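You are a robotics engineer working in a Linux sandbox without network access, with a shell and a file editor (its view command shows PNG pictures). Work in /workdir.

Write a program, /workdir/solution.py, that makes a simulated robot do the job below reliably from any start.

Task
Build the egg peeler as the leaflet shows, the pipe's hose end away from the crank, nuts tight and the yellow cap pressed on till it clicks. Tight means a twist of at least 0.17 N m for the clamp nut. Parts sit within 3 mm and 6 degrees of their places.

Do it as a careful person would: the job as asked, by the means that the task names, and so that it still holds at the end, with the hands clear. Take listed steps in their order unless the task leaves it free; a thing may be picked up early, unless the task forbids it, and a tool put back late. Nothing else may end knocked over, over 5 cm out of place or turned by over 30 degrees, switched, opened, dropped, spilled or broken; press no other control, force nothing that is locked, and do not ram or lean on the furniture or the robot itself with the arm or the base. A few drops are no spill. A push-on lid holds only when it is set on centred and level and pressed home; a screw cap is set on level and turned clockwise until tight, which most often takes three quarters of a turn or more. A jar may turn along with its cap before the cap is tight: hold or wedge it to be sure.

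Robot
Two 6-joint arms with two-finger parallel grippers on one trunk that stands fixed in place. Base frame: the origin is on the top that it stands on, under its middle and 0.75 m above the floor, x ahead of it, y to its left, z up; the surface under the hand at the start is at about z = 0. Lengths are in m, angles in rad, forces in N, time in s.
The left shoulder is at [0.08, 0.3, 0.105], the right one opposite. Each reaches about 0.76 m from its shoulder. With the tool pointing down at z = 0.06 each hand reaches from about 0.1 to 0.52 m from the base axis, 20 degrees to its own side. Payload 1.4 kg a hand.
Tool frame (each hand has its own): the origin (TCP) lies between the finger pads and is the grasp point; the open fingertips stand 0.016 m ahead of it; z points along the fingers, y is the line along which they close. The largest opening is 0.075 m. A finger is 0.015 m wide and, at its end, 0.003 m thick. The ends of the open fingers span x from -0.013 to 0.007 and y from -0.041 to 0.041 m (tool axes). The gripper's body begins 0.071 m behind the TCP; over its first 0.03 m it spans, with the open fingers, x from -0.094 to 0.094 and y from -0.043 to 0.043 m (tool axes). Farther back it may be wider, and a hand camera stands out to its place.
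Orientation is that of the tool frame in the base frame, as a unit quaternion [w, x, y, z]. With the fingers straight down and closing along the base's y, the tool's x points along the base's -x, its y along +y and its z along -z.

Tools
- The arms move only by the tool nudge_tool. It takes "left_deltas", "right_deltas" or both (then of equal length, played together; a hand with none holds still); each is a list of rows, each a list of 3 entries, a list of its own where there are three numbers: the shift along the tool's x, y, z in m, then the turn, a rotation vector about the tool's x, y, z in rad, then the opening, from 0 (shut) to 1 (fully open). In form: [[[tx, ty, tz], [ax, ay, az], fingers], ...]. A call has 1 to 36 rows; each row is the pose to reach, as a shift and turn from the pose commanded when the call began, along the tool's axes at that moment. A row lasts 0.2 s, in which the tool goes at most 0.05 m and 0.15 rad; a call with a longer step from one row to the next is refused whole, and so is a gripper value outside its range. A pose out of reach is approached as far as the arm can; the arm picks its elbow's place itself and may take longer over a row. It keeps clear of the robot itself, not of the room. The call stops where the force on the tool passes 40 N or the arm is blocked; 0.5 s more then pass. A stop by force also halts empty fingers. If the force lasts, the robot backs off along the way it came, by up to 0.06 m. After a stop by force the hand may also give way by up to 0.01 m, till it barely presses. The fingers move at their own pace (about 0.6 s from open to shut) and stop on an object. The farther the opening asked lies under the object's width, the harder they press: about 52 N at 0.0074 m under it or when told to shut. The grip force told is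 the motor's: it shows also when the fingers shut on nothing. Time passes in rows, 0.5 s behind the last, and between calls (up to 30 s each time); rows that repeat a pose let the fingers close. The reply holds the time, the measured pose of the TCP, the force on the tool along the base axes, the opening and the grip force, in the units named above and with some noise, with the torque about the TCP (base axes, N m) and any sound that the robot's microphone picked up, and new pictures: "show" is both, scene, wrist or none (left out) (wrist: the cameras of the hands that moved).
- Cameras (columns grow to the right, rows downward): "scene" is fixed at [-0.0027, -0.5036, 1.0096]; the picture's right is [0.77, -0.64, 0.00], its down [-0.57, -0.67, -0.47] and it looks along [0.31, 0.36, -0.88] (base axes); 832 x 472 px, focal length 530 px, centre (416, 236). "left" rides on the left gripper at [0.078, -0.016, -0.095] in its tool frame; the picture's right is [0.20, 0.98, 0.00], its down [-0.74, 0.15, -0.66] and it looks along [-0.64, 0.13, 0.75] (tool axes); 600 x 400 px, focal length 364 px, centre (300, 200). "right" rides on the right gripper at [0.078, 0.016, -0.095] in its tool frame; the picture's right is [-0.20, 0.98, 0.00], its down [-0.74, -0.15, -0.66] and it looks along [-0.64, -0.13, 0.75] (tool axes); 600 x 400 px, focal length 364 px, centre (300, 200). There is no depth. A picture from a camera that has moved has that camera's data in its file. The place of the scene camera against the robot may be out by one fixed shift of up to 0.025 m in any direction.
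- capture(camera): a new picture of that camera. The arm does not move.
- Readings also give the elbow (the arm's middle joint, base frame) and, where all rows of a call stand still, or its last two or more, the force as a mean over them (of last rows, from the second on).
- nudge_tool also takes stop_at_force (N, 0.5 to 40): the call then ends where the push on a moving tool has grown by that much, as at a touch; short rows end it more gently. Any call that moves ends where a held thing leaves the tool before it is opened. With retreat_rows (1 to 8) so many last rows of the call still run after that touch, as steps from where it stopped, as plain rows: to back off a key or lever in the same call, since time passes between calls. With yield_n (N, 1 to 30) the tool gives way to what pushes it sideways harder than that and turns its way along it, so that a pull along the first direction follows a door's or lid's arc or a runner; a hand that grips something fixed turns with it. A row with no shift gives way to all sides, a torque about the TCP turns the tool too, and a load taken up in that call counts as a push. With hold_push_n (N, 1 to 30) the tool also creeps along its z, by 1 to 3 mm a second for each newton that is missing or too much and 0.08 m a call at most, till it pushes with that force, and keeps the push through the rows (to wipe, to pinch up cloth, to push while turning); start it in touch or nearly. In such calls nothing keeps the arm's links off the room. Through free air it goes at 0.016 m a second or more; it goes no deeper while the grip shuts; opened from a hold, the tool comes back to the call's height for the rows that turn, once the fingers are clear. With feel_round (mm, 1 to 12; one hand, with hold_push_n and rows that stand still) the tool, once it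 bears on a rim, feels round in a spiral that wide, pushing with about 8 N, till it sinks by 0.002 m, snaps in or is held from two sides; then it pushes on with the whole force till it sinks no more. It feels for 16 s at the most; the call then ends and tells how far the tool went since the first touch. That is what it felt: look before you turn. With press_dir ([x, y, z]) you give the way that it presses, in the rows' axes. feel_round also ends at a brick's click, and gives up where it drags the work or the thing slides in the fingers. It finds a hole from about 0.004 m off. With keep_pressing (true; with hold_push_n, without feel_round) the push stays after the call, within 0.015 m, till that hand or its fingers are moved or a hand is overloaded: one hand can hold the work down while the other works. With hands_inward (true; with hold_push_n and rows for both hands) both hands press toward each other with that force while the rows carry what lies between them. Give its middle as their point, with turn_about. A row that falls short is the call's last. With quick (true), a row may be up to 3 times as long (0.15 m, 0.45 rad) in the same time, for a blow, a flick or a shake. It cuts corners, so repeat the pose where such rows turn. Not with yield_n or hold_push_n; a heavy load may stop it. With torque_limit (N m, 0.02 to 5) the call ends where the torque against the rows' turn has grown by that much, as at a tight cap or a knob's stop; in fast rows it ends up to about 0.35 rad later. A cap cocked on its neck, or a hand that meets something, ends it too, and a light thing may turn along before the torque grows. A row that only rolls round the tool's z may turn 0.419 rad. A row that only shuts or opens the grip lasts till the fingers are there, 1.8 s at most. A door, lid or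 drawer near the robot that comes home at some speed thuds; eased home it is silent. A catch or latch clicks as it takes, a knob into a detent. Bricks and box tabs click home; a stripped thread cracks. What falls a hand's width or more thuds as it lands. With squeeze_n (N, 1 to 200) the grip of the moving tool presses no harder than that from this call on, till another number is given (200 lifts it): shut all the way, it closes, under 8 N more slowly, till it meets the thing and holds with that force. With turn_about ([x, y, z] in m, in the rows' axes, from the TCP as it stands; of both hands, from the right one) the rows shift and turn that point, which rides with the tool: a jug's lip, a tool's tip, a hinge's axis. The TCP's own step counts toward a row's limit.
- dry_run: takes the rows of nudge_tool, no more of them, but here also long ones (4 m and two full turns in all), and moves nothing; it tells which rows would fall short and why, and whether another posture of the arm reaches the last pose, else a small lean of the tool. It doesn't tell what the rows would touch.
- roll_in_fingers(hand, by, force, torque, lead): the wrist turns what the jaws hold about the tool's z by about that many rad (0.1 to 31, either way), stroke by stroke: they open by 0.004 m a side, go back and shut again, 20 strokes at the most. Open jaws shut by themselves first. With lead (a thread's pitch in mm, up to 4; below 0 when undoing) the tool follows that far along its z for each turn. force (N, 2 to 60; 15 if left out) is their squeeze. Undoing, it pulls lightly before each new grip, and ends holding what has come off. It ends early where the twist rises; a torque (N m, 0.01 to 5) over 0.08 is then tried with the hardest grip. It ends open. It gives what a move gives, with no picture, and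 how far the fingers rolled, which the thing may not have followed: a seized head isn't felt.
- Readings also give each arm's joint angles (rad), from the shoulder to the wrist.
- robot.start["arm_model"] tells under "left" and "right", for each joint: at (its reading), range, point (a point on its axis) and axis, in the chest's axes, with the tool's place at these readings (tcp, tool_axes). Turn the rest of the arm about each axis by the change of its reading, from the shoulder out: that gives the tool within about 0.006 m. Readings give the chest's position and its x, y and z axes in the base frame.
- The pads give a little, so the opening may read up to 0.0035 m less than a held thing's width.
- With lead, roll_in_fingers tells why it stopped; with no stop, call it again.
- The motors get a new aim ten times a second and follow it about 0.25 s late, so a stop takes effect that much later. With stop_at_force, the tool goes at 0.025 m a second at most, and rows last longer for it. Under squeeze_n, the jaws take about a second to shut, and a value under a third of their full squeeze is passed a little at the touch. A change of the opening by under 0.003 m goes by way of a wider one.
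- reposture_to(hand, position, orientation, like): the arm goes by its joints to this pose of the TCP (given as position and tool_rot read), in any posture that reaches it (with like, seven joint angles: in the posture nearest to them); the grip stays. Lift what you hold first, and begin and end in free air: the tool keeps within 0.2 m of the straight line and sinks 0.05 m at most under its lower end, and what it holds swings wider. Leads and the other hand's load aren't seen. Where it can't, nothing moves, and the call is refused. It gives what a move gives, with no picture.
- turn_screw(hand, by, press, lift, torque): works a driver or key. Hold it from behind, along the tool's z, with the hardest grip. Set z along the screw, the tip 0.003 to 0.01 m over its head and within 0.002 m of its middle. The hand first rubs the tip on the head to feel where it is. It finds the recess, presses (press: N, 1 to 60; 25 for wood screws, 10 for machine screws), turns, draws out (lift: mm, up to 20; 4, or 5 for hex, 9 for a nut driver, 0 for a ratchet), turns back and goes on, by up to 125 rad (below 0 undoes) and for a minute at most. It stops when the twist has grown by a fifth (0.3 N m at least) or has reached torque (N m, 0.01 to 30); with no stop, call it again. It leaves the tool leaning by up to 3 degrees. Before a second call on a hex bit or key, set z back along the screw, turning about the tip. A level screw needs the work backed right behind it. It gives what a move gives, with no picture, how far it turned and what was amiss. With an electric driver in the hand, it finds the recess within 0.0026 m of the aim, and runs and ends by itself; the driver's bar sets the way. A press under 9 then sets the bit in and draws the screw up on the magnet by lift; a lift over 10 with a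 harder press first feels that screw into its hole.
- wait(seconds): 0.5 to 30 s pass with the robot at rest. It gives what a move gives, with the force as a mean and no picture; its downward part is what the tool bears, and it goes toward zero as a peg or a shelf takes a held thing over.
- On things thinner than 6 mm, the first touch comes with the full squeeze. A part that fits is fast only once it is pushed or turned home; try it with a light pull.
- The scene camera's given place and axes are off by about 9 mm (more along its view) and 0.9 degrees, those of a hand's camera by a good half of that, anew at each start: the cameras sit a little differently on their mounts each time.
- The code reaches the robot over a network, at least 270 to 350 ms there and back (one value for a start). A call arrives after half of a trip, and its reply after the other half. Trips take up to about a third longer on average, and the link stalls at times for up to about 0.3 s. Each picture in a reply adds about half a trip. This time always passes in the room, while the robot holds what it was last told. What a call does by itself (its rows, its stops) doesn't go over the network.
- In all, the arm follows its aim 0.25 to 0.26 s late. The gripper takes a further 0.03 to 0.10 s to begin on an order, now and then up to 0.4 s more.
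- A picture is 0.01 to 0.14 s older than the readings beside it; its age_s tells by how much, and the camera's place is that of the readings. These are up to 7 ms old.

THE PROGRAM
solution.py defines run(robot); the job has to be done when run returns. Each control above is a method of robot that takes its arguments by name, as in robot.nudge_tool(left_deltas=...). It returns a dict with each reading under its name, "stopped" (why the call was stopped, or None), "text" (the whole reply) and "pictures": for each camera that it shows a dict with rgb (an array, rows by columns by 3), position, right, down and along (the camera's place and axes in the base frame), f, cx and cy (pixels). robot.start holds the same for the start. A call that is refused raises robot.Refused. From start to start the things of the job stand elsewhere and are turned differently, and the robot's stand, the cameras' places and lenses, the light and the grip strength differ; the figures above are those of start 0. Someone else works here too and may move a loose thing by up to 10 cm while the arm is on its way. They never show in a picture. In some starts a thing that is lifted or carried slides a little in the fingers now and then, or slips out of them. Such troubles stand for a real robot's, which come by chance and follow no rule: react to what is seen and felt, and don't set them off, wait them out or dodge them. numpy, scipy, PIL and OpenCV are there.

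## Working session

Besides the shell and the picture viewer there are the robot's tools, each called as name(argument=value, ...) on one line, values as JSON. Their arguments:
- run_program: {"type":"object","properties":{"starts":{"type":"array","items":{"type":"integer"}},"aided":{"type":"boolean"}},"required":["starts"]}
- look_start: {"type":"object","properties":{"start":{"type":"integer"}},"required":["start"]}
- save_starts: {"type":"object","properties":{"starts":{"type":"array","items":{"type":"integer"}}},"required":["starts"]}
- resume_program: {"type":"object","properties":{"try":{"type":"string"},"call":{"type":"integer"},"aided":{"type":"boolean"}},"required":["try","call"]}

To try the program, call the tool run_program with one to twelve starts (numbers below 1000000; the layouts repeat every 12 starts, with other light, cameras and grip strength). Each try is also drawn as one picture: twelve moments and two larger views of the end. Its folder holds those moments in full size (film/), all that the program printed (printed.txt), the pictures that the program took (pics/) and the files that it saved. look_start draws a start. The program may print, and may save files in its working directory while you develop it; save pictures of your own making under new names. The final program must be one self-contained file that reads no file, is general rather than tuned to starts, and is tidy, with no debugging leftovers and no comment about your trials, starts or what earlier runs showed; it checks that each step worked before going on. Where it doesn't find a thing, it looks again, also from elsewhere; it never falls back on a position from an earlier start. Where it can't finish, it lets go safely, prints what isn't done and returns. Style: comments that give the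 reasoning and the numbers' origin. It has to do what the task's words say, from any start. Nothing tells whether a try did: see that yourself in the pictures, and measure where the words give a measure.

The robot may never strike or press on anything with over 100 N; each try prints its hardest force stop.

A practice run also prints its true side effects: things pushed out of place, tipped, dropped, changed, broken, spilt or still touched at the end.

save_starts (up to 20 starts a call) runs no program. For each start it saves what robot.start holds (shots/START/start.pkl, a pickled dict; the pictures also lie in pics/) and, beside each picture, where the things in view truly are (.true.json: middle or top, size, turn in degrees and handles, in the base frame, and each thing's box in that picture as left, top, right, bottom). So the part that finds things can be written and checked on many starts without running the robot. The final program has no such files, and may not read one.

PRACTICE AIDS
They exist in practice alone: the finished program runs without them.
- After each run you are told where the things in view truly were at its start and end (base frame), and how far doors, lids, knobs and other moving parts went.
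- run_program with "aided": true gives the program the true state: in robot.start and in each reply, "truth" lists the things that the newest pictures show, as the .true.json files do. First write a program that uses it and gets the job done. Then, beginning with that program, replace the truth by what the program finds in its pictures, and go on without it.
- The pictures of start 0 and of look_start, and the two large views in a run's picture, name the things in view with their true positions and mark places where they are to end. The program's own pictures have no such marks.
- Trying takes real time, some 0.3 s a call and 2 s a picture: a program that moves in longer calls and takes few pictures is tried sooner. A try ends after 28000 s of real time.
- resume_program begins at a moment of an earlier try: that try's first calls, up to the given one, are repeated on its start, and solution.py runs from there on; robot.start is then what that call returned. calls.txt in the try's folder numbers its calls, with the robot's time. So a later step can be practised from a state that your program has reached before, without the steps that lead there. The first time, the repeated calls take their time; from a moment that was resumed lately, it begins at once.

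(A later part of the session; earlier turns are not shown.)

```bash
cd /workdir && cat src/k_fit.py
```

```text
# ---------------------------------------------------------------- fitting parts to the frame

# How a guard goes into its slots, which are 5.6 mm wide and end 69.5 mm from the middle. Leaning by
# 12 degrees, its lowest edge may land anywhere in a slot or on the near lip, and can go 8 mm deep.
# Each move gives the two ends of that edge (mm from the middle between the slots' tops: toward the
# first end, the way it leans, up), a force (N), and the end that pushes with it.
GUARD_LEAN = 12 * DEG
SLOTTING = [([(65.5, -1.2, 3), (-71.5, -1.2, 13)], (0, 0, 0), 0),
            ([(65.5, -1.2, -2), (-71.5, -1.2, 9)], (0, 0, -1.3), 0),
            ([(69.5, 2.3, -3), (-67.5, -1.2, 9)], (1.8, 2, -2), 0),
            ([(69.3, 1.3, -7.5), (-67.5, -1.2, 5)], (0.8, 0, -1.2), 0),
            ([(69.3, 1.3, -7.5), (-67.5, -1.2, -2)], (0.8, 0, -1), 1),
            ([(69.3, 1.3, -7.5), (-67.5, 2.3, -3)], (0.8, 2, -1.3), 1),
            ([(69.0, 1.3, -7.5), (-68.0, 1.3, -7.5)], (0.3, 0, -1.2), 1)]


class Fitter(Hands):

    def seat_pose(self, step, height):
        return self.scene.frame.pose @ shift(z=height) @ step.seat

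    def seating(self, arm, step):
        """The best tool pose for putting the load, as it is held now, on its seat."""
        tools = (GRASPS[step.kind].symmetries @ inv(arm.hold))[None]
        cost = self.seating_costs(arm, step, tools, np.array([arm.width]), self.relief(arm), True)[0]
        tools = self.seat_pose(step, 0) @ tools[0]
        if not np.isfinite(cost.min()):
            arm.setbacks += [T for T in tools[::1 + len(tools) // 12] if T[2, 2] < -0.3]
            raise Trouble(f"the {step.kind.name} can't be fitted as it is held")
        return tools[np.argmin(cost + 0.5 * np.linalg.norm(tools[:, :3, :3] - arm.tool[:3, :3], axis=(1, 2)))]

    def onto(self, arm, step, height):
        """The tool pose that has the load so much over its seat, turned no more than it must be."""
        return step.kind.nearest(self.seat_pose(step, height), arm.tool @ arm.hold) @ inv(arm.hold)

    def off_seat(self, step, T, height):
        """How far a part at T is from being so much over its seat: a shift and a turn."""
        return gap_between(T, step.kind.nearest(self.seat_pose(step, height), T))

    def clear_view(self, view):
        """That view if it shows enough of the frame past the load, else one from a little aside."""
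        arm, whole, relief = view.arm, self.scene.assembly(), self.relief(view.arm)

        def worth(q):
            imagined = copy.copy(view)
            imagined.joints = q
            imagined.refresh()
            return min(imagined.edges_of(whole, self.scene.frame.pose, arm.held(imagined), 300)[1], 0.4)

        if worth(view.joints) > 0.22:
            return view
        options = [(0.0, view.joints)]
        for far, angle in itertools.product((0.05, 0.09, 0.14), np.arange(0, 360, 45) * DEG):
            q = self.over(arm, shift(far * np.cos(angle), far * np.sin(angle)) @ view.tool, 0.015)
            if arm.ease(q) > 0.03 and crowding(arm.hand, q) < -0.01 \
                    and clearance(relief, arm.true_tool(q[None]), arm.gap, 6, arm.load_points()) > 0.012:
                options.append((worth(q) - 1.5 * far, q))
        self.go(arm, max(options, key=lambda option: option[0])[1])
        return self.look(arm)

    def bring(self, arm, step):
        """Carry the load to just over its seat; tell how well the frame's place is known there."""
        self.go(arm, self.over(arm, shift(z=step.entry) @ self.seating(arm, step), 0.042))
        view = self.look(arm)
        self.fit_load(view)
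        known = self.place_frame(self.clear_view(view))
        self.go(arm, arm.joints_for(shift(z=step.entry + 5 * MM) @ self.seating(arm, step)))
        return known

    def line_up(self, arm, known, goal):
        """Hold the load where goal() says, by the latest pictures, within the parts' millimetre of play."""
        for _ in range(3):
            view = self.look(arm)
            self.fit_load(view)
            before, known = self.scene.frame.pose, self.fit_frame(view, known)
            self.settle(arm, goal(), 1.2 * MM)
            note("  off", gap_between(arm.tool, goal()) * U)
            if FRAME.apart(self.scene.frame.pose, before) < 1.2 * MM:
                break

    def height(self, arm, step):
        return self.off_seat(step, arm.tool @ arm.hold, 0)[2]

    def along_guide(self, arm, step, height):
        """Like `onto`, but straight under a load that has entered: its guide knows best."""
        return shift(*self.off_seat(step, arm.tool @ arm.hold, 0)[:2]) @ self.onto(arm, step, height)

    def lower(self, arm, step, aside):
        """Lower the load, most gently over the first 12 mm, where it may catch. It is pushed with
        4 N where it sticks, and onto a seat that is to bear it."""
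        first = max(min(self.height(arm, step), step.entry) - 12 * MM, step.release)
        entered = self.sink(arm, shift(*aside) @ self.onto(arm, step, first), 5 * MM)
        for _ in range(3):
            down = entered and self.sink(arm, self.along_guide(arm, step, step.release), 12 * MM)
            height = self.height(arm, step)
            if not down or step.release < step.rest + 5 * MM:
                self.push(arm, self.along_guide(arm, step, max(height - MM, step.release)), -4 * EZ)
            entered = self.height(arm, step) < height - 4 * MM
            if down or not entered:
                break
        note(" down", self.off_seat(step, arm.tool @ arm.hold, step.release) * U, arm.force, self.stopped[:60])

    def is_down(self, arm, step):
        self.fit_load(self.look(arm))
        off = self.off_seat(step, arm.tool @ arm.hold, step.release)
        return np.linalg.norm(off[:2]) < 5 * MM and off[2] < 4 * MM and np.linalg.norm(off[3:]) < 4 * DEG

    def drop_in(self, arm, step, known, attempt):
        """Lower the load straight onto its seat. Where it catches, lift it off and try 2 mm aside:
        the arm is too soft to drag it there."""
        self.line_up(arm, known, lambda: self.onto(arm, step, step.entry + 3 * MM))
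        aside = np.zeros(3)
        for angle in (0, 180, 90, 270, None):
            self.lower(arm, step, aside)
            if self.is_down(arm, step):
                return True
            off = self.off_seat(step, arm.tool @ arm.hold, 0)
            if angle is None or np.linalg.norm(off[3:]) > 6 * DEG or np.linalg.norm(off[:2]) > 7 * MM:
                return False
            angle += 45 * attempt + 90 * (step.kind is PAN)  # the pan has least play across the frame
            aside = self.scene.frame.pose[:3, :3] @ rot(EZ * angle * DEG) @ EX * 2 * MM
            self.relax(arm)
            self.glide(arm, shift(*aside) @ self.onto(arm, step, off[2] + 6 * MM), keep=0)
            self.settle(arm, shift(*aside) @ self.onto(arm, step, off[2] + 6 * MM), 0.9 * MM)

    def aslant(self, arm, step, signs, ends):
        """The tool pose that has the guard leaning, with the ends of its lowest edge at places as
        in SLOTTING, and those places. `signs` tell which end goes first and which way it leans."""
        first, second = np.array(ends) * [*signs, 1] * MM + (82 * MM - step.seat[2, 3]) * EZ
        R = swing(EX, unit(first - second) * signs[0]) @ rot(-EX * signs[1] * GUARD_LEAN)
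        T = self.seat_pose(step, 0) @ pose(R, first) @ shift(*GUARD.shape.corners.min(0) * [*signs, -1])
        return GUARD.nearest(T, arm.tool @ arm.hold) @ inv(arm.hold), apply(self.seat_pose(step, 0), [first, second])

    def slot_in(self, arm, step, known, attempt):
        """A guard has under a millimetre of play and no chamfers, and its slots are out of sight. So
        it goes in aslant, one end after the other, and is pushed against their walls to find them."""
        bias = np.array([0, (0, -1.5, 1.5)[attempt], 0])
        choices = list(itertools.product(BOTH, BOTH))
        tools = np.array([[self.aslant(arm, step, signs, SLOTTING[0][0])[0] for signs in choices]])
        cost = grasp_costs(arm, np.eye(4), tools, np.array([arm.width]), self.relief(arm), 0, True)[0]
        # The end nearer to the fingers goes first, and in turn the other if that fails.
        first = np.sign(apply(inv(self.seat_pose(step, 0)), arm.tool[:3, 3])[0]) * (-1) ** attempt
        signs = choices[np.argmin(np.minimum(cost, 50) + [3 * (end != first) for end, _ in choices])]
        note("  slot", signs, cost, first)
        self.glide(arm, shift(z=3 * MM) @ self.aslant(arm, step, signs, SLOTTING[0][0])[0])
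        self.line_up(arm, known, lambda: self.aslant(arm, step, signs, SLOTTING[0][0] + bias)[0])
        for ends, force, end in SLOTTING[1:]:
            T, places = self.aslant(arm, step, signs, ends + bias)
            self.push(arm, T, self.scene.frame.pose[:3, :3] @ (np.array(force) * [*signs, 1]), places[end])
            reached = apply(arm.tool @ inv(T), places)
            note("   ends", (apply(inv(self.seat_pose(step, 0)), reached) / MM * [*signs, 1]).ravel(), arm.force)
            if np.linalg.norm((reached - places)[:, :2], axis=1).max() > 7.5 * MM:  # it has slid over a wall
                return False
        self.glide(arm, self.along_guide(arm, step, self.height(arm, step)), keep=0)
        self.lower(arm, step, np.zeros(3))
        return self.is_down(arm, step)

    def insert(self, arm, step):
        for attempt in range(3):
            if (self.slot_in if step.kind is GUARD else self.drop_in)(arm, step, self.bring(arm, step), attempt):
                return
            self.relax(arm)
            self.rise(arm, step.entry + 0.015 - self.height(arm, step))
        arm.setbacks.append(self.onto(arm, step, 0))
        raise Trouble(f"the {step.kind.name} does not go onto its seat")

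    def see_on_seat(self, view, thing, step, expected):
        """Find a part that has been let go at its seat, or has stuck on the way down to it."""
        hiders = self.scene.hiders(view, self.seat_pose(step, 0), thing.kind.radius, [thing] + self.scene.of(TRAY))
        best = None
        for height in [expected, *np.arange(0, step.entry + 5 * MM, 5 * MM)]:
            match = rate(view, thing.kind, self.seat_pose(step, height), hiders, (5, 3, 1.5, 0.8), leeway(1, 3, 2, 2))
            if best is None or match.score > best.score + 0.08:
                best = match
            if best.score > 0.6:
                break
        if thing.kind.long:
            shifted = [rate(view, thing.kind, best.pose @ shift(x * MM), hiders, (4, 2.5, 1.5, 0.8), leeway(2, 2, 1, 1))
                       for x in (0, -6, 6, -12, 12, -18, 18)]
            best = max(shifted, key=lambda match: match.score + 0.015 * (match is shifted[0]))
            note("   along", np.array([m.score for m in shifted]) * 100, np.array([self.off_seat(step, m.pose, 0)[:3] @ self.scene.frame.pose[:3, 0] for m in shifted]) / MM)
        note(" seated", thing.kind.name, best.score, best.share, self.off_seat(step, best.pose, expected) * U)
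        return best

    def check_seat(self, arm, thing, step):
        """Count a part as fitted if it is seen within the task's 3 mm and safely within its 6 degrees.
        Lengthwise, its neighbours keep a long part within those 3 mm or else 10 mm off."""
        thing.pose, views = self.seat_pose(step, step.rest), []
        for _ in range(3):
            views.append(self.view_of(thing, arm, views) if views or thing.kind.long else self.look(arm))
            self.place_frame(views[-1])
            match = self.see_on_seat(views[-1], thing, step, step.rest)
            off = self.off_seat(step, match.pose, step.rest)
            apart = off[:3] @ self.scene.frame.pose[:3, :3] * [0.6 if thing.kind.long else 1, 1, 1]
            if match.score > 0.33 and np.linalg.norm(apart) < 3 * MM and np.linalg.norm(off[3:]) < 5 * DEG:
                thing.seat, thing.pose = shift(z=step.rest) @ step.seat, self.seat_pose(step, step.rest)
                return
            if len(views) > 1 and match.score > 0.5:
                break
        if match.score < 0.33:
            raise Missing(thing)
        thing.pose = match.pose
        raise Trouble(f"the {thing.kind.name} is not down on its seat")

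    def plan_strokes(self, nut, step):
        """The arm, and the tool poses over the nut's seat, of the longest easy clockwise stroke.
        The hand stays 2.5 mm high, so that the pads cover the nut all along its 6 mm of thread."""
        leans = turns(1, np.pi + np.arange(-50, 51, 5) * DEG) @ shift(PAD_MIDDLE, 0, -11 * MM)
        tools = shift(z=2.5 * MM) @ turns(2, -np.arange(0, 2 * np.pi, STROKE_STEP)) @ leans[:, None]
        best = (0,)
        for arm in self.arms:
            cost = np.tile(grasp_costs(arm, self.seat_pose(step, 0), tools, np.full(len(tools), NUT_OPENING),
                                       self.relief(arm, [nut]), 0.004), 2)
            for n in range(4, 20):
                worst = sliding_window_view(cost, n, axis=1).max(-1)
                k, first = np.unravel_index(worst.argmin(), worst.shape)
                worth = (n - 1) / (2.5 + worst[k, first])
                if worth > best[0]:
                    best = worth, arm, tools[k, np.arange(first, first + n) % tools.shape[1]]
        if len(best) == 1:
            raise Trouble("no hand can turn the nut")
        return best[1:]

    def stroke(self, arm, tools):
        """Turn the nut through these poses or till it resists, open and go back; tell how far
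        it went, and whether its twist stopped it."""
        self.settle(arm, tools[0], 1.8 * MM)
        start, path = arm.tool, arm.joints_for(tools)
        path += joint_angles(arm.hand, arm.aim) - arm.joints
        rows = np.linspace(0, len(path) - 1, int(strides(tools).sum() / 0.93) + 2)
        ahead = [np.interp(rows, np.arange(len(path)), angles) for angles in path.T]
        arm.opening = 0.0
        self.play({arm: np.array([arm.aim, *tool_pose(arm.hand, np.transpose(ahead))[1:]])}, torque_limit=NUT_TWIST)
        turned, stopped = -gap_between(arm.tool, start)[5], self.stopped
        note("   stroke", turned / DEG, gap_between(arm.tool, start)[:3] / MM, arm.gap / MM, arm.torque[2], stopped[:70])
        if not arm.grips or (stopped and "torque" not in stopped):
            raise Trouble("the fingers came off the nut")
        arm.opening = NUT_OPENING / FULL_GAP
        back = path[max(int(turned / STROKE_STEP - 0.5), 0)::-1]
        self.play({arm: np.array([arm.aim, *paced(arm.hand, np.r_[[joint_angles(arm.hand, arm.aim)], back], 2.4)])},
                  quick=True)
        return turned, bool(stopped)

    def tighten(self, nut, step):
        arm, tools = self.plan_strokes(nut, step)
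        note("TURN", arm.hand, len(tools) * 7.5 - 7.5, (self.seat_pose(step, 0) @ tools[0])[:3, 2] * 10, tools[0][:3, 3] / MM)
        arm.opening = NUT_OPENING / FULL_GAP
        self.go(arm, self.over(arm, self.seat_pose(step, 0) @ tools[len(tools) // 2], 0.03))
        self.place_frame(self.look(arm))
        tools = self.seat_pose(step, 0) @ tools
        self.go(arm, self.over(arm, tools[0], 0.022))
        self.descend(arm, tools[0], 0.025)
        total, held_fast = 0.0, 0
        while held_fast < 2:  # the second stroke in a row that the twist stops has to stop at once
            if total > 11 * 2 * np.pi or (QUICK and total > QUICK):
                if QUICK:
                    return self.rise(arm, 0.04)
                raise Trouble("the nut turns without getting tight")
            turned, resisted = self.stroke(arm, tools)
            total += turned + 5 * DEG
            held_fast = resisted * (held_fast + 1 if turned < 15 * DEG else 1)
        self.rise(arm, 0.04)
        nut.seat = step.seat
        view = self.look(arm)
        self.place_frame(view)
        match = self.see_on_seat(view, nut, step, 0)
        note("TIGHT", total / 2 / np.pi)
        if match.score < 0.33 or self.off_seat(step, match.pose, 0)[2] > 2.5 * MM:
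            raise Trouble("the nut resists before it is down")

    def press_home(self, arm, step):
        """Press the cap on while the fingers keep it level, 3 N harder each time; its catch takes about 11 N."""
        T = self.along_guide(arm, step, self.height(arm, step) - MM)
        for force in range(7, 29, 3):
            self.push(arm, T, -force * EZ)
            note("  press", force, arm.force, self.off_seat(step, arm.tool @ arm.hold, 0) * U, self.heard, self.stopped[:60])
            if "snap" in self.heard or "click" in self.heard:
                return
        arm.setbacks.append(T)
        raise Trouble("the cap has not clicked")


STROKE_STEP = 7.5 * DEG
NUT_OPENING = 0.029  # 3 mm to spare on each side of a nut
NUT_TWIST = 0.32  # the task's 0.17 N m, and up to 0.1 N m that the wrist's friction adds to the reading
QUICK = 0
```

```bash
cd /workdir && cat src/f_scene.py
```

```text
# ---------------------------------------------------------------- what lies where

def laid_flat(T):
    return shift(*T[:2, 3]) @ turn(EZ, heading(T[:, 0]))


class Thing:
    """Something on the table. A part that has been fitted has a `seat`: its pose on the frame."""

    def __init__(self, kind, T, belief=0.0):
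        self.kind, self.shape, self.pose, self.belief = kind, kind.shape, T, belief
        self.seat = None
        self.held = False

    @property
    def place(self):
        return self.pose[:3, 3]

    def overlaps(self, other):
        if np.linalg.norm(self.place - other.place) > self.kind.radius + other.kind.radius:
            return False
        return any(np.mean(a.shape.depth(apply(inv(a.pose) @ b.pose, b.shape.body)) > -2.5 * MM) > 0.45
                   for a, b in ((self, other), (other, self)))


# The robot's own fixed parts: the camera mast and the column of each arm.
MAST = Shape([post(0, 0, 56, (0, 60)), post(0, 0, 36, (60, 900))])
ARM_FOOT = Shape([post(0, 0, 42, (0, 70))])
ROBOT_PARTS = [(MAST, np.eye(4))] + [(ARM_FOOT, shift(*BASE[hand])) for hand in HANDS]


class Relief:
    """The height of the table and all that stands on it, in cells of 1 mm. What is clear of it
    can be reached from straight above."""

    LOW, SIZE = np.array([-0.3, -0.9]), (1200, 1800)

    def __init__(self, bodies):
        self.height = np.zeros(self.SIZE, np.float32)
        for shape, T in bodies:
            for solid in shape.solids:
                self._add(solid, T)
        self._widened = {0: self.height}

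    def _add(self, solid, T):
        corners = (apply(T, solid.corners)[:, :2] - self.LOW) / MM
        low = np.clip(np.ceil(corners.min(0)).astype(int), 0, self.SIZE)
        high = np.clip(np.floor(corners.max(0)).astype(int) + 1, 0, self.SIZE)
        x, y = (np.float32(self.LOW[k] + MM * np.arange(low[k], high[k])) for k in (0, 1))
        top = np.full((len(x), len(y)), 9, np.float32)
        bottom = -top
        for nx, ny, nz, d in np.float32(solid.planes @ inv(T)):
            level = -(nx * x[:, None] + (ny * y + d)) / (nz if abs(nz) > 1e-5 else np.float32(1e-5))
            if nz >= -1e-5:
                np.minimum(top, level, out=top)
            else:
                np.maximum(bottom, level, out=bottom)
        window = self.height[low[0]:high[0], low[1]:high[1]]
        np.maximum(window, np.where(top >= bottom, top, 0), out=window)

    def under(self, X, widen=0):
        """The greatest height within `widen` mm of each point."""
        if widen not in self._widened:
            self._widened[widen] = cv2.dilate(self.height, np.ones((2 * widen + 1,) * 2, np.uint8))
        i, j = (np.clip((X[..., k] - self.LOW[k]) / MM + 0.5, 0, self.SIZE[k] - 1).astype(np.int32)
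                for k in (0, 1))
        return self._widened[widen][i, j]

    def clearance(self, X, widen=0):
        return (X[..., 2] - self.under(X, widen)).min(-1)


PLATES = {TRAY: 8 * MM, FRAME: PLATE_TOP * MM}  # the heights at which other things lie on these


class Scene:
    """All that has been found, and the means to find the rest in pictures."""

    def __init__(self):
        self.things = []
        self.mirages = []  # things once believed in, that a closer look did not bear out

    def of(self, kind):
        return [thing for thing in self.things if thing.kind is kind]

    @property
    def frame(self):
        return self.of(FRAME)[0]

    def missing(self, kinds):
        return [kind for kind in kinds if len(self.of(kind)) < kind.count]

    @property
    def fitted(self):
        return [thing for thing in self.things if thing.seat is not None]

    def loose(self, kind):
        return [thing for thing in self.of(kind) if thing.seat is None]

    def assembly(self):
        return Group([(FRAME.shape, np.eye(4))] + [(thing.shape, thing.seat) for thing in self.fitted])

    def move_frame(self, T):
        self.frame.pose = T
        for thing in self.fitted:
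            thing.pose = T @ thing.seat

    def bodies(self, without=()):
        return (ROBOT_PARTS + [(WALL, leaflet.pose) for leaflet in self.of(LEAFLET)]
                + [(thing.shape, thing.pose) for thing in self.things if thing not in without and not thing.held])

    def hiders(self, view, T, radius, without=()):
        """The bodies that may stand between the camera and something at T."""
        sight = T[:3, 3] - view.eye
        kept = []
        for shape, where in self.bodies(without):
            to = apply(where, shape.corners.mean(0)) - view.eye
            off = to - sight * np.clip(to @ sight / (sight @ sight), 0, 1)
            if np.linalg.norm(off) < radius + shape.radius and shape is not WALL:
                kept.append((shape, where))
        return kept

    def under(self, place):
        """The tray or the frame whose plate lies under a place, if any does."""
        return next((thing for kind, top in PLATES.items() for thing in self.of(kind)
                     if kind.shape.depth(apply(inv(thing.pose), [[*place[:2], thing.place[2] + top - MM]]))[0] > 0), None)

    def ground(self, place):
        support = self.under(place)
        return PLATES[support.kind] if support else 0.0

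    def at_rest(self, kind, T):
        """How a part comes to rest that is let go on the ground at T, flat or leaning a little."""
        rest = kind.rest_like(T)
        up = rest[2, :3] if kind.spin is None or abs(rest[2, :3] @ kind.spin) > 0.9 else T[2, :3]
        up = up * np.sign(up @ T[2, :3])
        return pose(swing(T[:3, :3] @ up, EZ) @ T[:3, :3], (*T[:2, 3], self.ground(T[:2, 3]) + rest[2, 3]))

    def first_fit(self, view, kind, T):
        """Bring a rough find down to its ground and fit it; parts also lean on edges and pegs."""
        if kind in PARTS:
            T = view.at_height(T, T[2, 3] + self.ground(T[:2, 3]))
            hiders = self.hiders(view, T, kind.radius, self.of(TRAY))
            return rate(view, kind, T, hiders, (3, 2, 1.3, 0.8), leeway(8, 3, 12, 10))
        return rate(view, kind, T, ROBOT_PARTS, (8, 5, 3, 1.5, 0.8), leeway(25, 1, 0.3, 8))

    def weigh(self, kind, T, views):
        """A thing at about T as all views together show it, with how well they bear it out."""
        total, information, pull = 0, leeway(20, 5, 15, 15), np.zeros(6)
        weight = 0.35 if kind.radius < 0.03 else 0.1  # a small shape fits by chance more easily
        body = apply(T, kind.shape.body)
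        worths = [view.shows(body).mean() ** 2 * min(1, (0.4 / np.linalg.norm(T[:3, 3] - view.eye)) ** 3)
                  for view in views]
        for k in np.argsort(worths)[::-1][:min(5, np.count_nonzero(worths))]:
            view = views[k]
            hiders = self.hiders(view, T, kind.radius, self.of(TRAY)) if kind in PARTS else ROBOT_PARTS
            match = rate(view, kind, T, hiders, (4, 2.2, 1.2, 0.8), leeway(4, 3, 5, 4))
            worth = match.share ** 2 * min(1, (0.4 / np.linalg.norm(T[:3, 3] - view.eye)) ** 3)
            total, weight = total + worth * match.score, weight + worth
            if match.score > 0.4:
                known = np.linalg.inv(np.linalg.inv(match.certainty + leeway(40, 40, 60, 60)) + view.errors(T))
                information, pull = information + known, pull + known @ gap_between(match.pose, T)
        T = nudged(T, np.linalg.solve(information, pull))
        return Thing(kind, T if kind in PARTS else laid_flat(T), total / weight)

    def refit(self, view, thing, reach, prior):
        """A known thing as one picture shows it, up to `reach` from where it was."""
        hiders = self.hiders(view, thing.pose, thing.kind.radius, [thing] + self.of(TRAY))
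        starts = thing.pose, view.at_height(slid(view, thing.shape, thing.pose, reach, hiders), thing.place[2])
        return max((rate(view, thing.kind, T, hiders, (6, 4, 2.5, 1.5, 0.8), prior) for T in starts),
                   key=lambda match: match.score)

    def reconsider(self, thing, views):
        """The best that new views make of a known part. A long one fits nearly as well when it is
        shifted along itself, and a small round one when it is tipped, so these are tried too."""
        kind, others = thing.kind, copy.copy(self)
        others.things = [other for other in self.things if other is not thing]

        def best(guesses):
            found = [others.weigh(kind, T, views) for T in guesses]
            return max(found, key=lambda new: new.belief + 0.015 * (new is found[0]) - (not others.has_room(new)))

        T = best([thing.pose] + [self.refit(view, thing, 0.03, leeway(6, 1, 4, 8)).pose for view in views]).pose
        guesses = [T @ shift(x * MM) for x in (-13, -6, 6, 13)] * bool(kind.long)
        if kind.radius < 0.03:
            tips = [(0, 0), *itertools.product(np.arange(0, 360, 45) * DEG, (35 * DEG, 90 * DEG))]
            guesses = [shift(*T[:3, 3]) @ turn(EZ, angle) @ turn(EY, tip) for angle, tip in tips]
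        found = best([T] + guesses)
        level = pose(self.at_rest(kind, found.pose)[:3, :3], found.place)
        if kind.apart(level, found.pose) < 2 * MM:  # no more than pictures err by
            found.pose = level
        return found

    def follow_trays(self, views):
        """A tray that has been pushed is moved in the scene too, with what lies on it."""
        for tray in self.of(TRAY):
            match = max((self.first_fit(view, TRAY, tray.pose) for view in views),
                        key=lambda match: match.score * match.share)
            if match.share < 0.3 or TRAY.apart(match.pose, tray.pose) < 5 * MM:
                continue
            moved = self.weigh(TRAY, match.pose, views)
            note("  tray", moved.belief, gap_between(moved.pose, tray.pose) * U)
            if moved.belief > 0.48 and TRAY.apart(moved.pose, tray.pose) > 6 * MM:
                push = moved.pose @ inv(tray.pose)
                for thing in [thing for thing in self.things if self.under(thing.place) is tray]:
                    thing.pose = push @ thing.pose

    def candidates(self, kind, rest, views, overheads):
        rough = sorted(((score, T, overhead.view) for overhead in overheads
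                        for score, T in overhead.search(kind, rest) if score > 0.28), key=lambda entry: -entry[0])
        tried, found = [], []
        for _, T, view in rough[:10 + 8 * kind.count]:
            if any(kind.apart(T, other) < 9 * MM for other in tried):
                continue
            match = self.first_fit(view, kind, T)
            if match.score > 0.33 and self.has_room(Thing(kind, match.pose)):
                found.append(self.weigh(kind, match.pose, views))
                tried += [T, found[-1].pose] * bool(match.score > 0.6)
        if kind is LEAFLET and found:  # its long edges fit as well when it is taken too far to one side
            T = max(found, key=lambda thing: thing.belief).pose
            found += [self.weigh(kind, T @ shift(y=y), views) for y in np.arange(-0.3, 0.31, 0.02)]
        return found

    def cradled(self, kind, views):
        places = [tray.pose @ shift(*np.array(place) * MM) @ turn(EZ, side * np.pi / 2)
                  for tray in self.of(TRAY) for place in CRADLED.get(kind, ()) for side in BOTH]
        return [self.weigh(kind, T, views) for T in places]

    def admit(self, found, least):
        for thing in sorted(found, key=lambda thing: -thing.belief):
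            doubt = 0.13 * sum(other.kind is thing.kind and thing.overlaps(other) for other in self.mirages)
            if thing.belief > least + doubt and self.missing([thing.kind]) and self.has_room(thing):
                if thing.kind is TRAY:
                    thing.shape = FITTED_TRAYS["left" if thing.place[1] > 0 else "right"]
                self.things.append(thing)

    def find(self, kinds, views, overheads, least):
        """Add what is missing of these kinds and is borne out at least that well. Large things
        come first, so that none of their features is taken for a small thing, and the usual way
        of lying before the others."""
        doubtful = []
        for kind in sorted(self.missing(kinds), key=lambda kind: -kind.radius):
            found = self.cradled(kind, views)
            self.admit(found, max(least, CERTAIN))
            for rest in range(len(kind.rests)):
                if self.missing([kind]):
                    found += self.candidates(kind, rest, views, overheads)
                    self.admit(found, max(least, CERTAIN))
            doubtful += found
        self.admit(doubtful, least)

    def has_room(self, thing):
        if thing.kind in PARTS and any(np.mean(TRAY_RIM.depth(apply(inv(tray.pose) @ thing.pose, thing.shape.body))
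                                               > -2 * MM) > 0.45 for tray in self.of(TRAY)):
            return False
        solid = [other for other in self.things if other.kind is not TRAY or thing.kind is TRAY]
        return not any(thing.overlaps(other) for other in solid if not other.held)


def rate(view, kind, T, hiders, blurs, prior):
    """Fit a model and mark it down for as much of it as has the wrong colour."""
    match = fit(view, kind.shape, T, prior, blurs, hiders)
    body = apply(match.pose, kind.shape.body)
    body = body[view.shows(body, hiders)]
    colour = view.colour_at(body, kind.colour).mean() if len(body) > 2 else 0.5
    return match._replace(score=match.score * (0.4 + 0.6 * ramp(colour, 0, 0.6)))


CERTAIN = 0.56
```

```bash
cd /workdir && cat src/i_survey.py
```

```text
# ---------------------------------------------------------------- looking around

# Places on the table, 2 cm apart, that one of the arms can reach.
CELLS = np.array([(x, y, 0.012) for x in np.arange(0.02, 0.73, 0.02) for y in np.arange(-0.66, 0.67, 0.02)])
CELLS = CELLS[np.min([np.linalg.norm(CELLS - BASE[hand], axis=1) for hand in HANDS], axis=0) < 0.64]
CELLS = CELLS[np.min([np.linalg.norm(CELLS - T[:3, 3], axis=1) for _, T in ROBOT_PARTS], axis=0) > 0.06]

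# Until they have been found, the frame and the parts may stand anywhere, and the leaflet anywhere
# at the back. While both arms move, each keeps to its half; else the other one is parked.
ANYTHING_LOW = (Shape([box((-100, 760), (-700, 700), (0, 108))]), np.eye(4))
ANY_LEAFLET = (Shape([slab((-700, 700), [(-480, 0), (-630, 270), (-760, 270), (-760, 0)])]), turn(EZ, np.pi / 2))
FENCE = Shape([box((-100, 430), (-40, 40), (0, 600))])
PARKED = {hand: np.array([1.0 * side, -0.3, 1.6, 1.3, 0, 0]) for hand, side in SIDE.items()}
PARKED_ARM = Shape([box((-105, 110), (-48, 48), (0, 420)), box((110, 340), (-60, 60), (0, 420))])


def sharpness(points, cameras):
    """How well, from 0 to 1, cameras [..., 4, 4] show things at points, by distance and slant."""
    sight = np.float32(points) - np.float32(cameras[..., None, :3, 3])
    far = np.linalg.norm(sight, axis=-1)
    return np.minimum((0.27 / far) ** 2, 1) * ramp(-sight[..., 2] / far, 0.2, 0.6)


def rough_frames(view):
    """Poses that the frame may have in a picture; its two piers look alike from either end."""
    found = [T for _, T in Overhead(view, ROBOT_PARTS).search(FRAME, 0)[:3]]
    return found + [T @ shift(sum(PIERS) * MM) @ turn(EZ, np.pi) for T in found]


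def around(places, spread):
    """Weights for CELLS: high near the places, and a little everywhere."""
    apart = np.linalg.norm(CELLS[:, None, :2] - np.array(places)[:, :2], axis=2).min(1)
    return np.exp(-0.5 * (apart / spread) ** 2) + 0.012


class Viewpoints:
    """Postures from which one arm can look at the table, on its own side and over everything."""

    def __init__(self, arm):
        self.arm = arm
        low, high = (-1.7, 0.1, 0.24, 2.0, -1.0, -2.0), (1.7, 0.44, 0.52, 3.5, 1.0, 2.0)
        q = bend_arm(*np.random.default_rng(0).uniform(low, high, (40000, 6)).T)
        q = q[(ease(q) > 0.1) & (crowding(arm.hand, np.nan_to_num(q)) < -0.01)][:6000]
        relief = Relief(ROBOT_PARTS + [ANYTHING_LOW, ANY_LEAFLET, (FENCE, shift(y=-0.04 * SIDE[arm.hand]))])
        self.postures = q[clearance(relief, arm.true_tool(q), FULL_GAP, 14) > 0.03][:1500]
        # Directions from the camera, in steps of 10 pixels, in which the fingers leave the view free.
        slopes = np.stack([*np.meshgrid(np.arange(-29, 30), np.arange(-19, 16)), np.full((35, 59), 36.4)], -1)
        rays = apply(arm.mount, slopes.reshape(-1, 3))
        hidden = np.any([shape.hides(apply(inv(T), rays), apply(inv(T), arm.mount[:3, 3]), 3 * MM)
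                         for shape, T in fingers_at(np.eye(4), FULL_GAP)], axis=0)
        self.free = np.pad(~hidden.reshape(35, 59), 1)
        self.freshness = np.ones(len(self.postures))

    def take(self, number):
        """That posture. It and those near it are passed over for the next few pictures."""
        eyes = self.cameras()[:, :3, 3]
        near = np.exp(-(np.linalg.norm(eyes - eyes[number], axis=1) / 0.07) ** 2)
        self.freshness = (0.1 + 0.9 * self.freshness) * (1 - near)
        return self.postures[number]

    def cameras(self):
        return self.arm.true_tool(self.postures) @ self.arm.mount

    def sights(self, points):
        """How well each posture shows each point."""
        cameras = np.float32(self.cameras())
        X = (np.float32(points) - cameras[:, None, :3, 3]) @ cameras[:, :3, :3]
        u, v = (np.clip(36.4 * X[..., k] / np.maximum(X[..., 2], 1e-3) + middle, 0, 2 * middle).astype(int)
                for k, middle in ((0, 30), (1, 20)))
        return self.free[np.minimum(v, 36), u] * sharpness(points, cameras)


class Lookout(Rig):
    """The robot with its picture of the table, and the ways to keep that up to date."""

    def __init__(self, robot):
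        super().__init__(robot)
        self.scene = Scene()
        self.viewpoints = {arm: Viewpoints(arm) for arm in self.arms}
        self.sightings = []

    def relief(self, arm=None, without=(), both=False):
        """What an arm has to keep clear of; the other arm is parked, unless both move."""
        bodies = self.scene.bodies(without) + [ANY_LEAFLET] * bool(self.scene.missing([LEAFLET]))
        bodies += [ANYTHING_LOW] * bool(self.scene.missing([FRAME]))
        for hand in HANDS:
            if arm and hand != arm.hand:
                bodies.append((FENCE, shift(y=0.04 * SIDE[hand])) if both else
                              (PARKED_ARM, shift(*BASE[hand]) @ turn(EZ, PARKED[hand][0])))
        return Relief(bodies)

    def park(self, arms):
        for arm in arms:
            if np.abs(arm.joints - PARKED[arm.hand]).max() > 0.1:
                self.travel({arm: (PARKED[arm.hand], self.relief())})

    def go(self, arm, q):
        self.park([other for other in self.arms if other is not arm])
        self.travel({arm: (q, self.relief(arm))})

    def look_from(self, goals):
        """Send arms to postures on their own sides, and take a picture with each."""
        self.travel({arm: (q, self.relief(arm, both=len(goals) > 1)) for arm, q in goals.items()})
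        return self.looks(list(goals))

    def look_at(self, unseen, arms):
        """Take the pictures that show the most of what is unseen (a weight for each of CELLS,
        which is lowered by as much as they do show)."""
        goals, left, open_ = {}, unseen.copy(), unseen > 0.01 * unseen.max()
        for arm in arms:
            points = self.viewpoints[arm]
            sights = points.sights(CELLS[open_])
            way = np.abs(points.postures - arm.joints).max(1)
            best = (sights @ np.float32(left[open_]) * (1 - 0.04 * way) * points.freshness).argmax()
            goals[arm] = points.take(best)
            left[open_] *= 1 - 0.8 * sights[best]
        views = self.look_from(goals)
        for view in views:
            unseen *= self.left_unseen(view)
        return views

    def view_of(self, thing, arm, earlier=()):
        """A picture that shows a thing whole and near, from another side than the earlier ones, and
        if it can be by this arm. How far along itself a long thing lies shows only from its side."""
        points, axis = apply(thing.pose, thinned(thing.shape.corners, 30)) + 3 * MM * EZ, thing.pose[:3, 0]
        bodies, options = [(shape, inv(T)) for shape, T in self.scene.bodies([thing])], []
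        for looker, viewpoints in self.viewpoints.items():
            sights, cameras = viewpoints.sights(points), viewpoints.cameras()
            ways = unit(thing.place - cameras[:, :3, 3])
            worth = ((sights > 0).mean(1) ** 3 * sights.mean(1) * (1 + viewpoints.freshness) * (1 + 2 * (looker is arm))
                     / (8 + np.abs(viewpoints.postures - looker.joints).max(1) + 8 * looker.reluctance(cameras @ inv(looker.mount))))
            if thing.kind.long:
                worth *= (0.1 + ramp(np.abs(ways @ axis), 0.6, 0.15)) * (0.3 + ramp(np.abs(ways @ np.cross(axis, EZ)), 0.1, 0.5))
            for view in earlier:
                worth *= 0.1 + ramp(np.linalg.norm(ways - unit(thing.place - view.eye), axis=1), 0.15, 0.7)
            for k in np.argsort(worth)[-15:]:
                hidden = np.any([shape.hides(apply(back, points), apply(back, cameras[k, :3, 3]))
                                 for shape, back in bodies], axis=0)
                options.append((worth[k] * (1.05 - hidden.mean()) ** 2, looker, k))
        _, looker, k = max(options, key=lambda option: option[0])
        looker.opening = 1.0
        self.go(looker, self.viewpoints[looker].take(k))
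        return self.look(looker)

    def study(self, thing, arm):
        """Bring a loose part's pose up to date with two pictures."""
        views = [self.view_of(thing, arm)]
        views.append(self.view_of(thing, arm, views))
        self.scene.follow_trays(views)
        found = self.scene.reconsider(thing, views)
        note(" study", thing.kind.name, [view.arm.hand[0] for view in views], found.belief, gap_between(thing.kind.nearest(found.pose, thing.pose), thing.pose) * U, [int(1000 * np.linalg.norm(view.eye - thing.place)) for view in views])
        if found.belief < 0.3:
            raise Missing(thing)
        thing.pose = thing.kind.nearest(found.pose, thing.pose)

    def left_unseen(self, view):
        """What a picture leaves of the chance that something lies at each of CELLS unnoticed."""
        left = 1 - 0.8 * view.shows(CELLS, self.scene.bodies(self.scene.of(TRAY))) * sharpness(CELLS, view.pose)
        for leaflet in self.scene.of(LEAFLET):
            x, y, _ = apply(inv(leaflet.pose), CELLS).T
            left[(x > 0.18) | ((x > 0.03) & (np.abs(y) < 0.2))] = 0
        return left

    def survey(self):
        views = self.find_frame()
        views += self.study_frame()
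        unseen = np.ones(len(CELLS))
        for view in views:
            view.refresh()
            unseen *= self.left_unseen(view)
        for _ in range(4):
            views += self.look_at(unseen, self.arms)
        self.search((TRAY, LEAFLET, *PARTS), unseen, views)

    def find_frame(self):
        """Look at the middle of the table till the frame shows whole. The first pictures also
        tell where each camera sits on its gripper."""
        unseen = np.exp(-0.5 * (((CELLS - [0.35, 0, 0]) / [0.12, 0.17, 1]) ** 2).sum(1))
        views, mounts, found = [], {}, []
        for round_ in range(8):
            new = self.look_at(unseen, self.arms)
            views += new
            for view in new:
                mount, score = measure_mount(view)
                if score > mounts.get(view.arm, 0):
                    mounts[view.arm], view.arm.measured_mount = score, mount
                    view.arm.set_errors(view.arm.errors)
                view.refresh()
                found += [(rate(view, FRAME, T, ROBOT_PARTS, (8, 5, 3, 1.5, 0.8), UNCALIBRATED), view)
                          for T in rough_frames(view)]
            match, view = max(found, key=lambda entry: entry[0].score * ramp(entry[0].share, 0.3, 0.9))
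            if round_ > 0 and match.score * ramp(match.share, 0.3, 0.9) > 0.68 - 0.03 * round_:
                self.sightings.append(sighting(view, match))
                self.scene.things.append(Thing(FRAME, calibrate(self.arms, self.sightings)))
                self.sight_frame([other for other in views if other is not view])
                return views
        raise Trouble("the frame is not to be seen")

    def sight_frame(self, views):
        """Calibrate the arms further with those of the views that show the frame well."""
        frame = self.scene.frame
        for view in views:
            view.refresh()
            matches = [rate(view, FRAME, T, ROBOT_PARTS, (8, 5, 3, 1.5, 0.8), UNCALIBRATED)
                       for T in (frame.pose, slid(view, FRAME.shape, frame.pose, 0.04))]
            match = max(matches, key=lambda match: match.score)
            if match.score > 0.6 and match.share > 0.4:
                self.sightings.append(sighting(view, match))
                frame.pose = calibrate(self.arms, self.sightings)

    def study_frame(self):
        """Look at the frame from postures that differ as much as they can in every joint."""
        views, tried = [], {arm: [s.joints for s in self.sightings if s.arm is arm] for arm in self.arms}
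        for round_ in range(7):
            if round_ >= 3 and min(sum(s.arm is arm for s in self.sightings) for arm in self.arms) >= 5:
                break
            goals = {}
            for arm, points in self.viewpoints.items():
                sights = points.sights(apply(self.scene.frame.pose, thinned(FRAME.shape.edges, 60)[:, :3]))
                worth = (sights > 0).mean(1) ** 3 * sights.mean(1) ** 0.5
                good = points.postures[np.argsort(worth)[-70:]]
                apart = (good[:, None] - np.array(tried[arm] + [np.full(6, 9)])) * [1, 1, 1, 1, 1, 0.4]
                goals[arm] = good[np.linalg.norm(apart, axis=2).min(1).argmax()]
                tried[arm].append(goals[arm])
            views += self.look_from(goals)
            self.sight_frame(views[-2:])
        return views

    def search(self, kinds, unseen, views):
        """Find what is missing of these kinds, in the views given and in as many more as it takes.
        The longer it takes, the fainter a find will do; each is checked from close by later."""
        overheads = []
        for least in (0.56, 0.54, 0.5, 0.46, 0.42, 0.38, 0.34, 0.34):
            hiders = self.scene.bodies(self.scene.of(TRAY))
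            overheads += [Overhead(view, hiders) for view in views[len(overheads):]]
            self.scene.find([kind for kind in kinds if kind.facing], views, overheads, least - 0.14)
            self.scene.find([kind for kind in kinds if not kind.facing], views, overheads, least)
            if not self.scene.missing(kinds):
                return
            for _ in range(2):
                views += self.look_at(unseen, self.arms)

    def seek(self, kind, places):
        """Search for what is missing of one kind, at first around some places."""
        self.park(self.arms)
        for arm in self.arms:
            arm.opening = 1.0
        unseen = around(places, 0.06) if len(places) else np.ones(len(CELLS))
        self.search([kind], unseen, self.look_at(unseen, self.arms) + self.look_at(unseen, self.arms))

    def fit_frame(self, view, known, starts=()):
        """The frame with all that is on it, as one more picture shows it. `known` is the inverse
        variance of its pose so far; the new one is returned."""
        frame = self.scene.frame
        hiders = self.scene.hiders(view, frame.pose, FRAME.radius, [frame] + self.scene.fitted) + view.arm.held(view)
        matches = [fit(view, self.scene.assembly(), T, known, (5, 3, 1.5, 0.8), hiders) for T in (frame.pose, *starts)]
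        match = max(matches, key=lambda match: match.score + 0.05 * (match is matches[0]))
        note("  frame", match.score, match.share, gap_between(match.pose, frame.pose) * U)
        moved = np.linalg.norm(match.pose[:3, 3] - frame.place)
        if match.score < 0.25 + min(10 * moved, 0.08) and match.share > 0.15:  # chance edges give up to 0.2
            raise Missing(frame)
        self.scene.move_frame(match.pose)
        return np.linalg.inv(np.linalg.inv(match.certainty + known) + np.linalg.inv(leeway(0.3, 0.3, 0.1, 0.1)))

    def place_frame(self, view):
        """The same for a first picture from another posture, in which the arm's errors differ."""
        start = slid(view, self.scene.assembly(), self.scene.frame.pose, 0.012, view.arm.held(view))
        return self.fit_frame(view, leeway(1.5, 1, 0.3, 0.4), [start])

    def seek_frame(self):
        self.park(self.arms)
        frame, whole = self.scene.frame, self.scene.assembly()
        unseen = around(apply(frame.pose, FRAME.shape.body), 0.03)
        for _ in range(6):
            found = [fit(view, whole, T, leeway(25, 1.5, 0.4, 8), (8, 5, 3, 1.5, 0.8), ROBOT_PARTS)
                     for view in self.look_at(unseen, [arm for arm in self.arms if not arm.load])
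                     for T in [frame.pose] + rough_frames(view)]
            match = max(found, key=lambda match: match.score * ramp(match.share, 0.3, 0.7))
            note("  seek frame", match.score, match.share, gap_between(match.pose, frame.pose) * U)
            if match.score * ramp(match.share, 0.3, 0.7) > 0.48:
                return self.scene.move_frame(laid_flat(match.pose))
        raise Missing(frame)


UNCALIBRATED = leeway(30, 30, 6, 10)  # how far off a picture can be before the arm is calibrated
```

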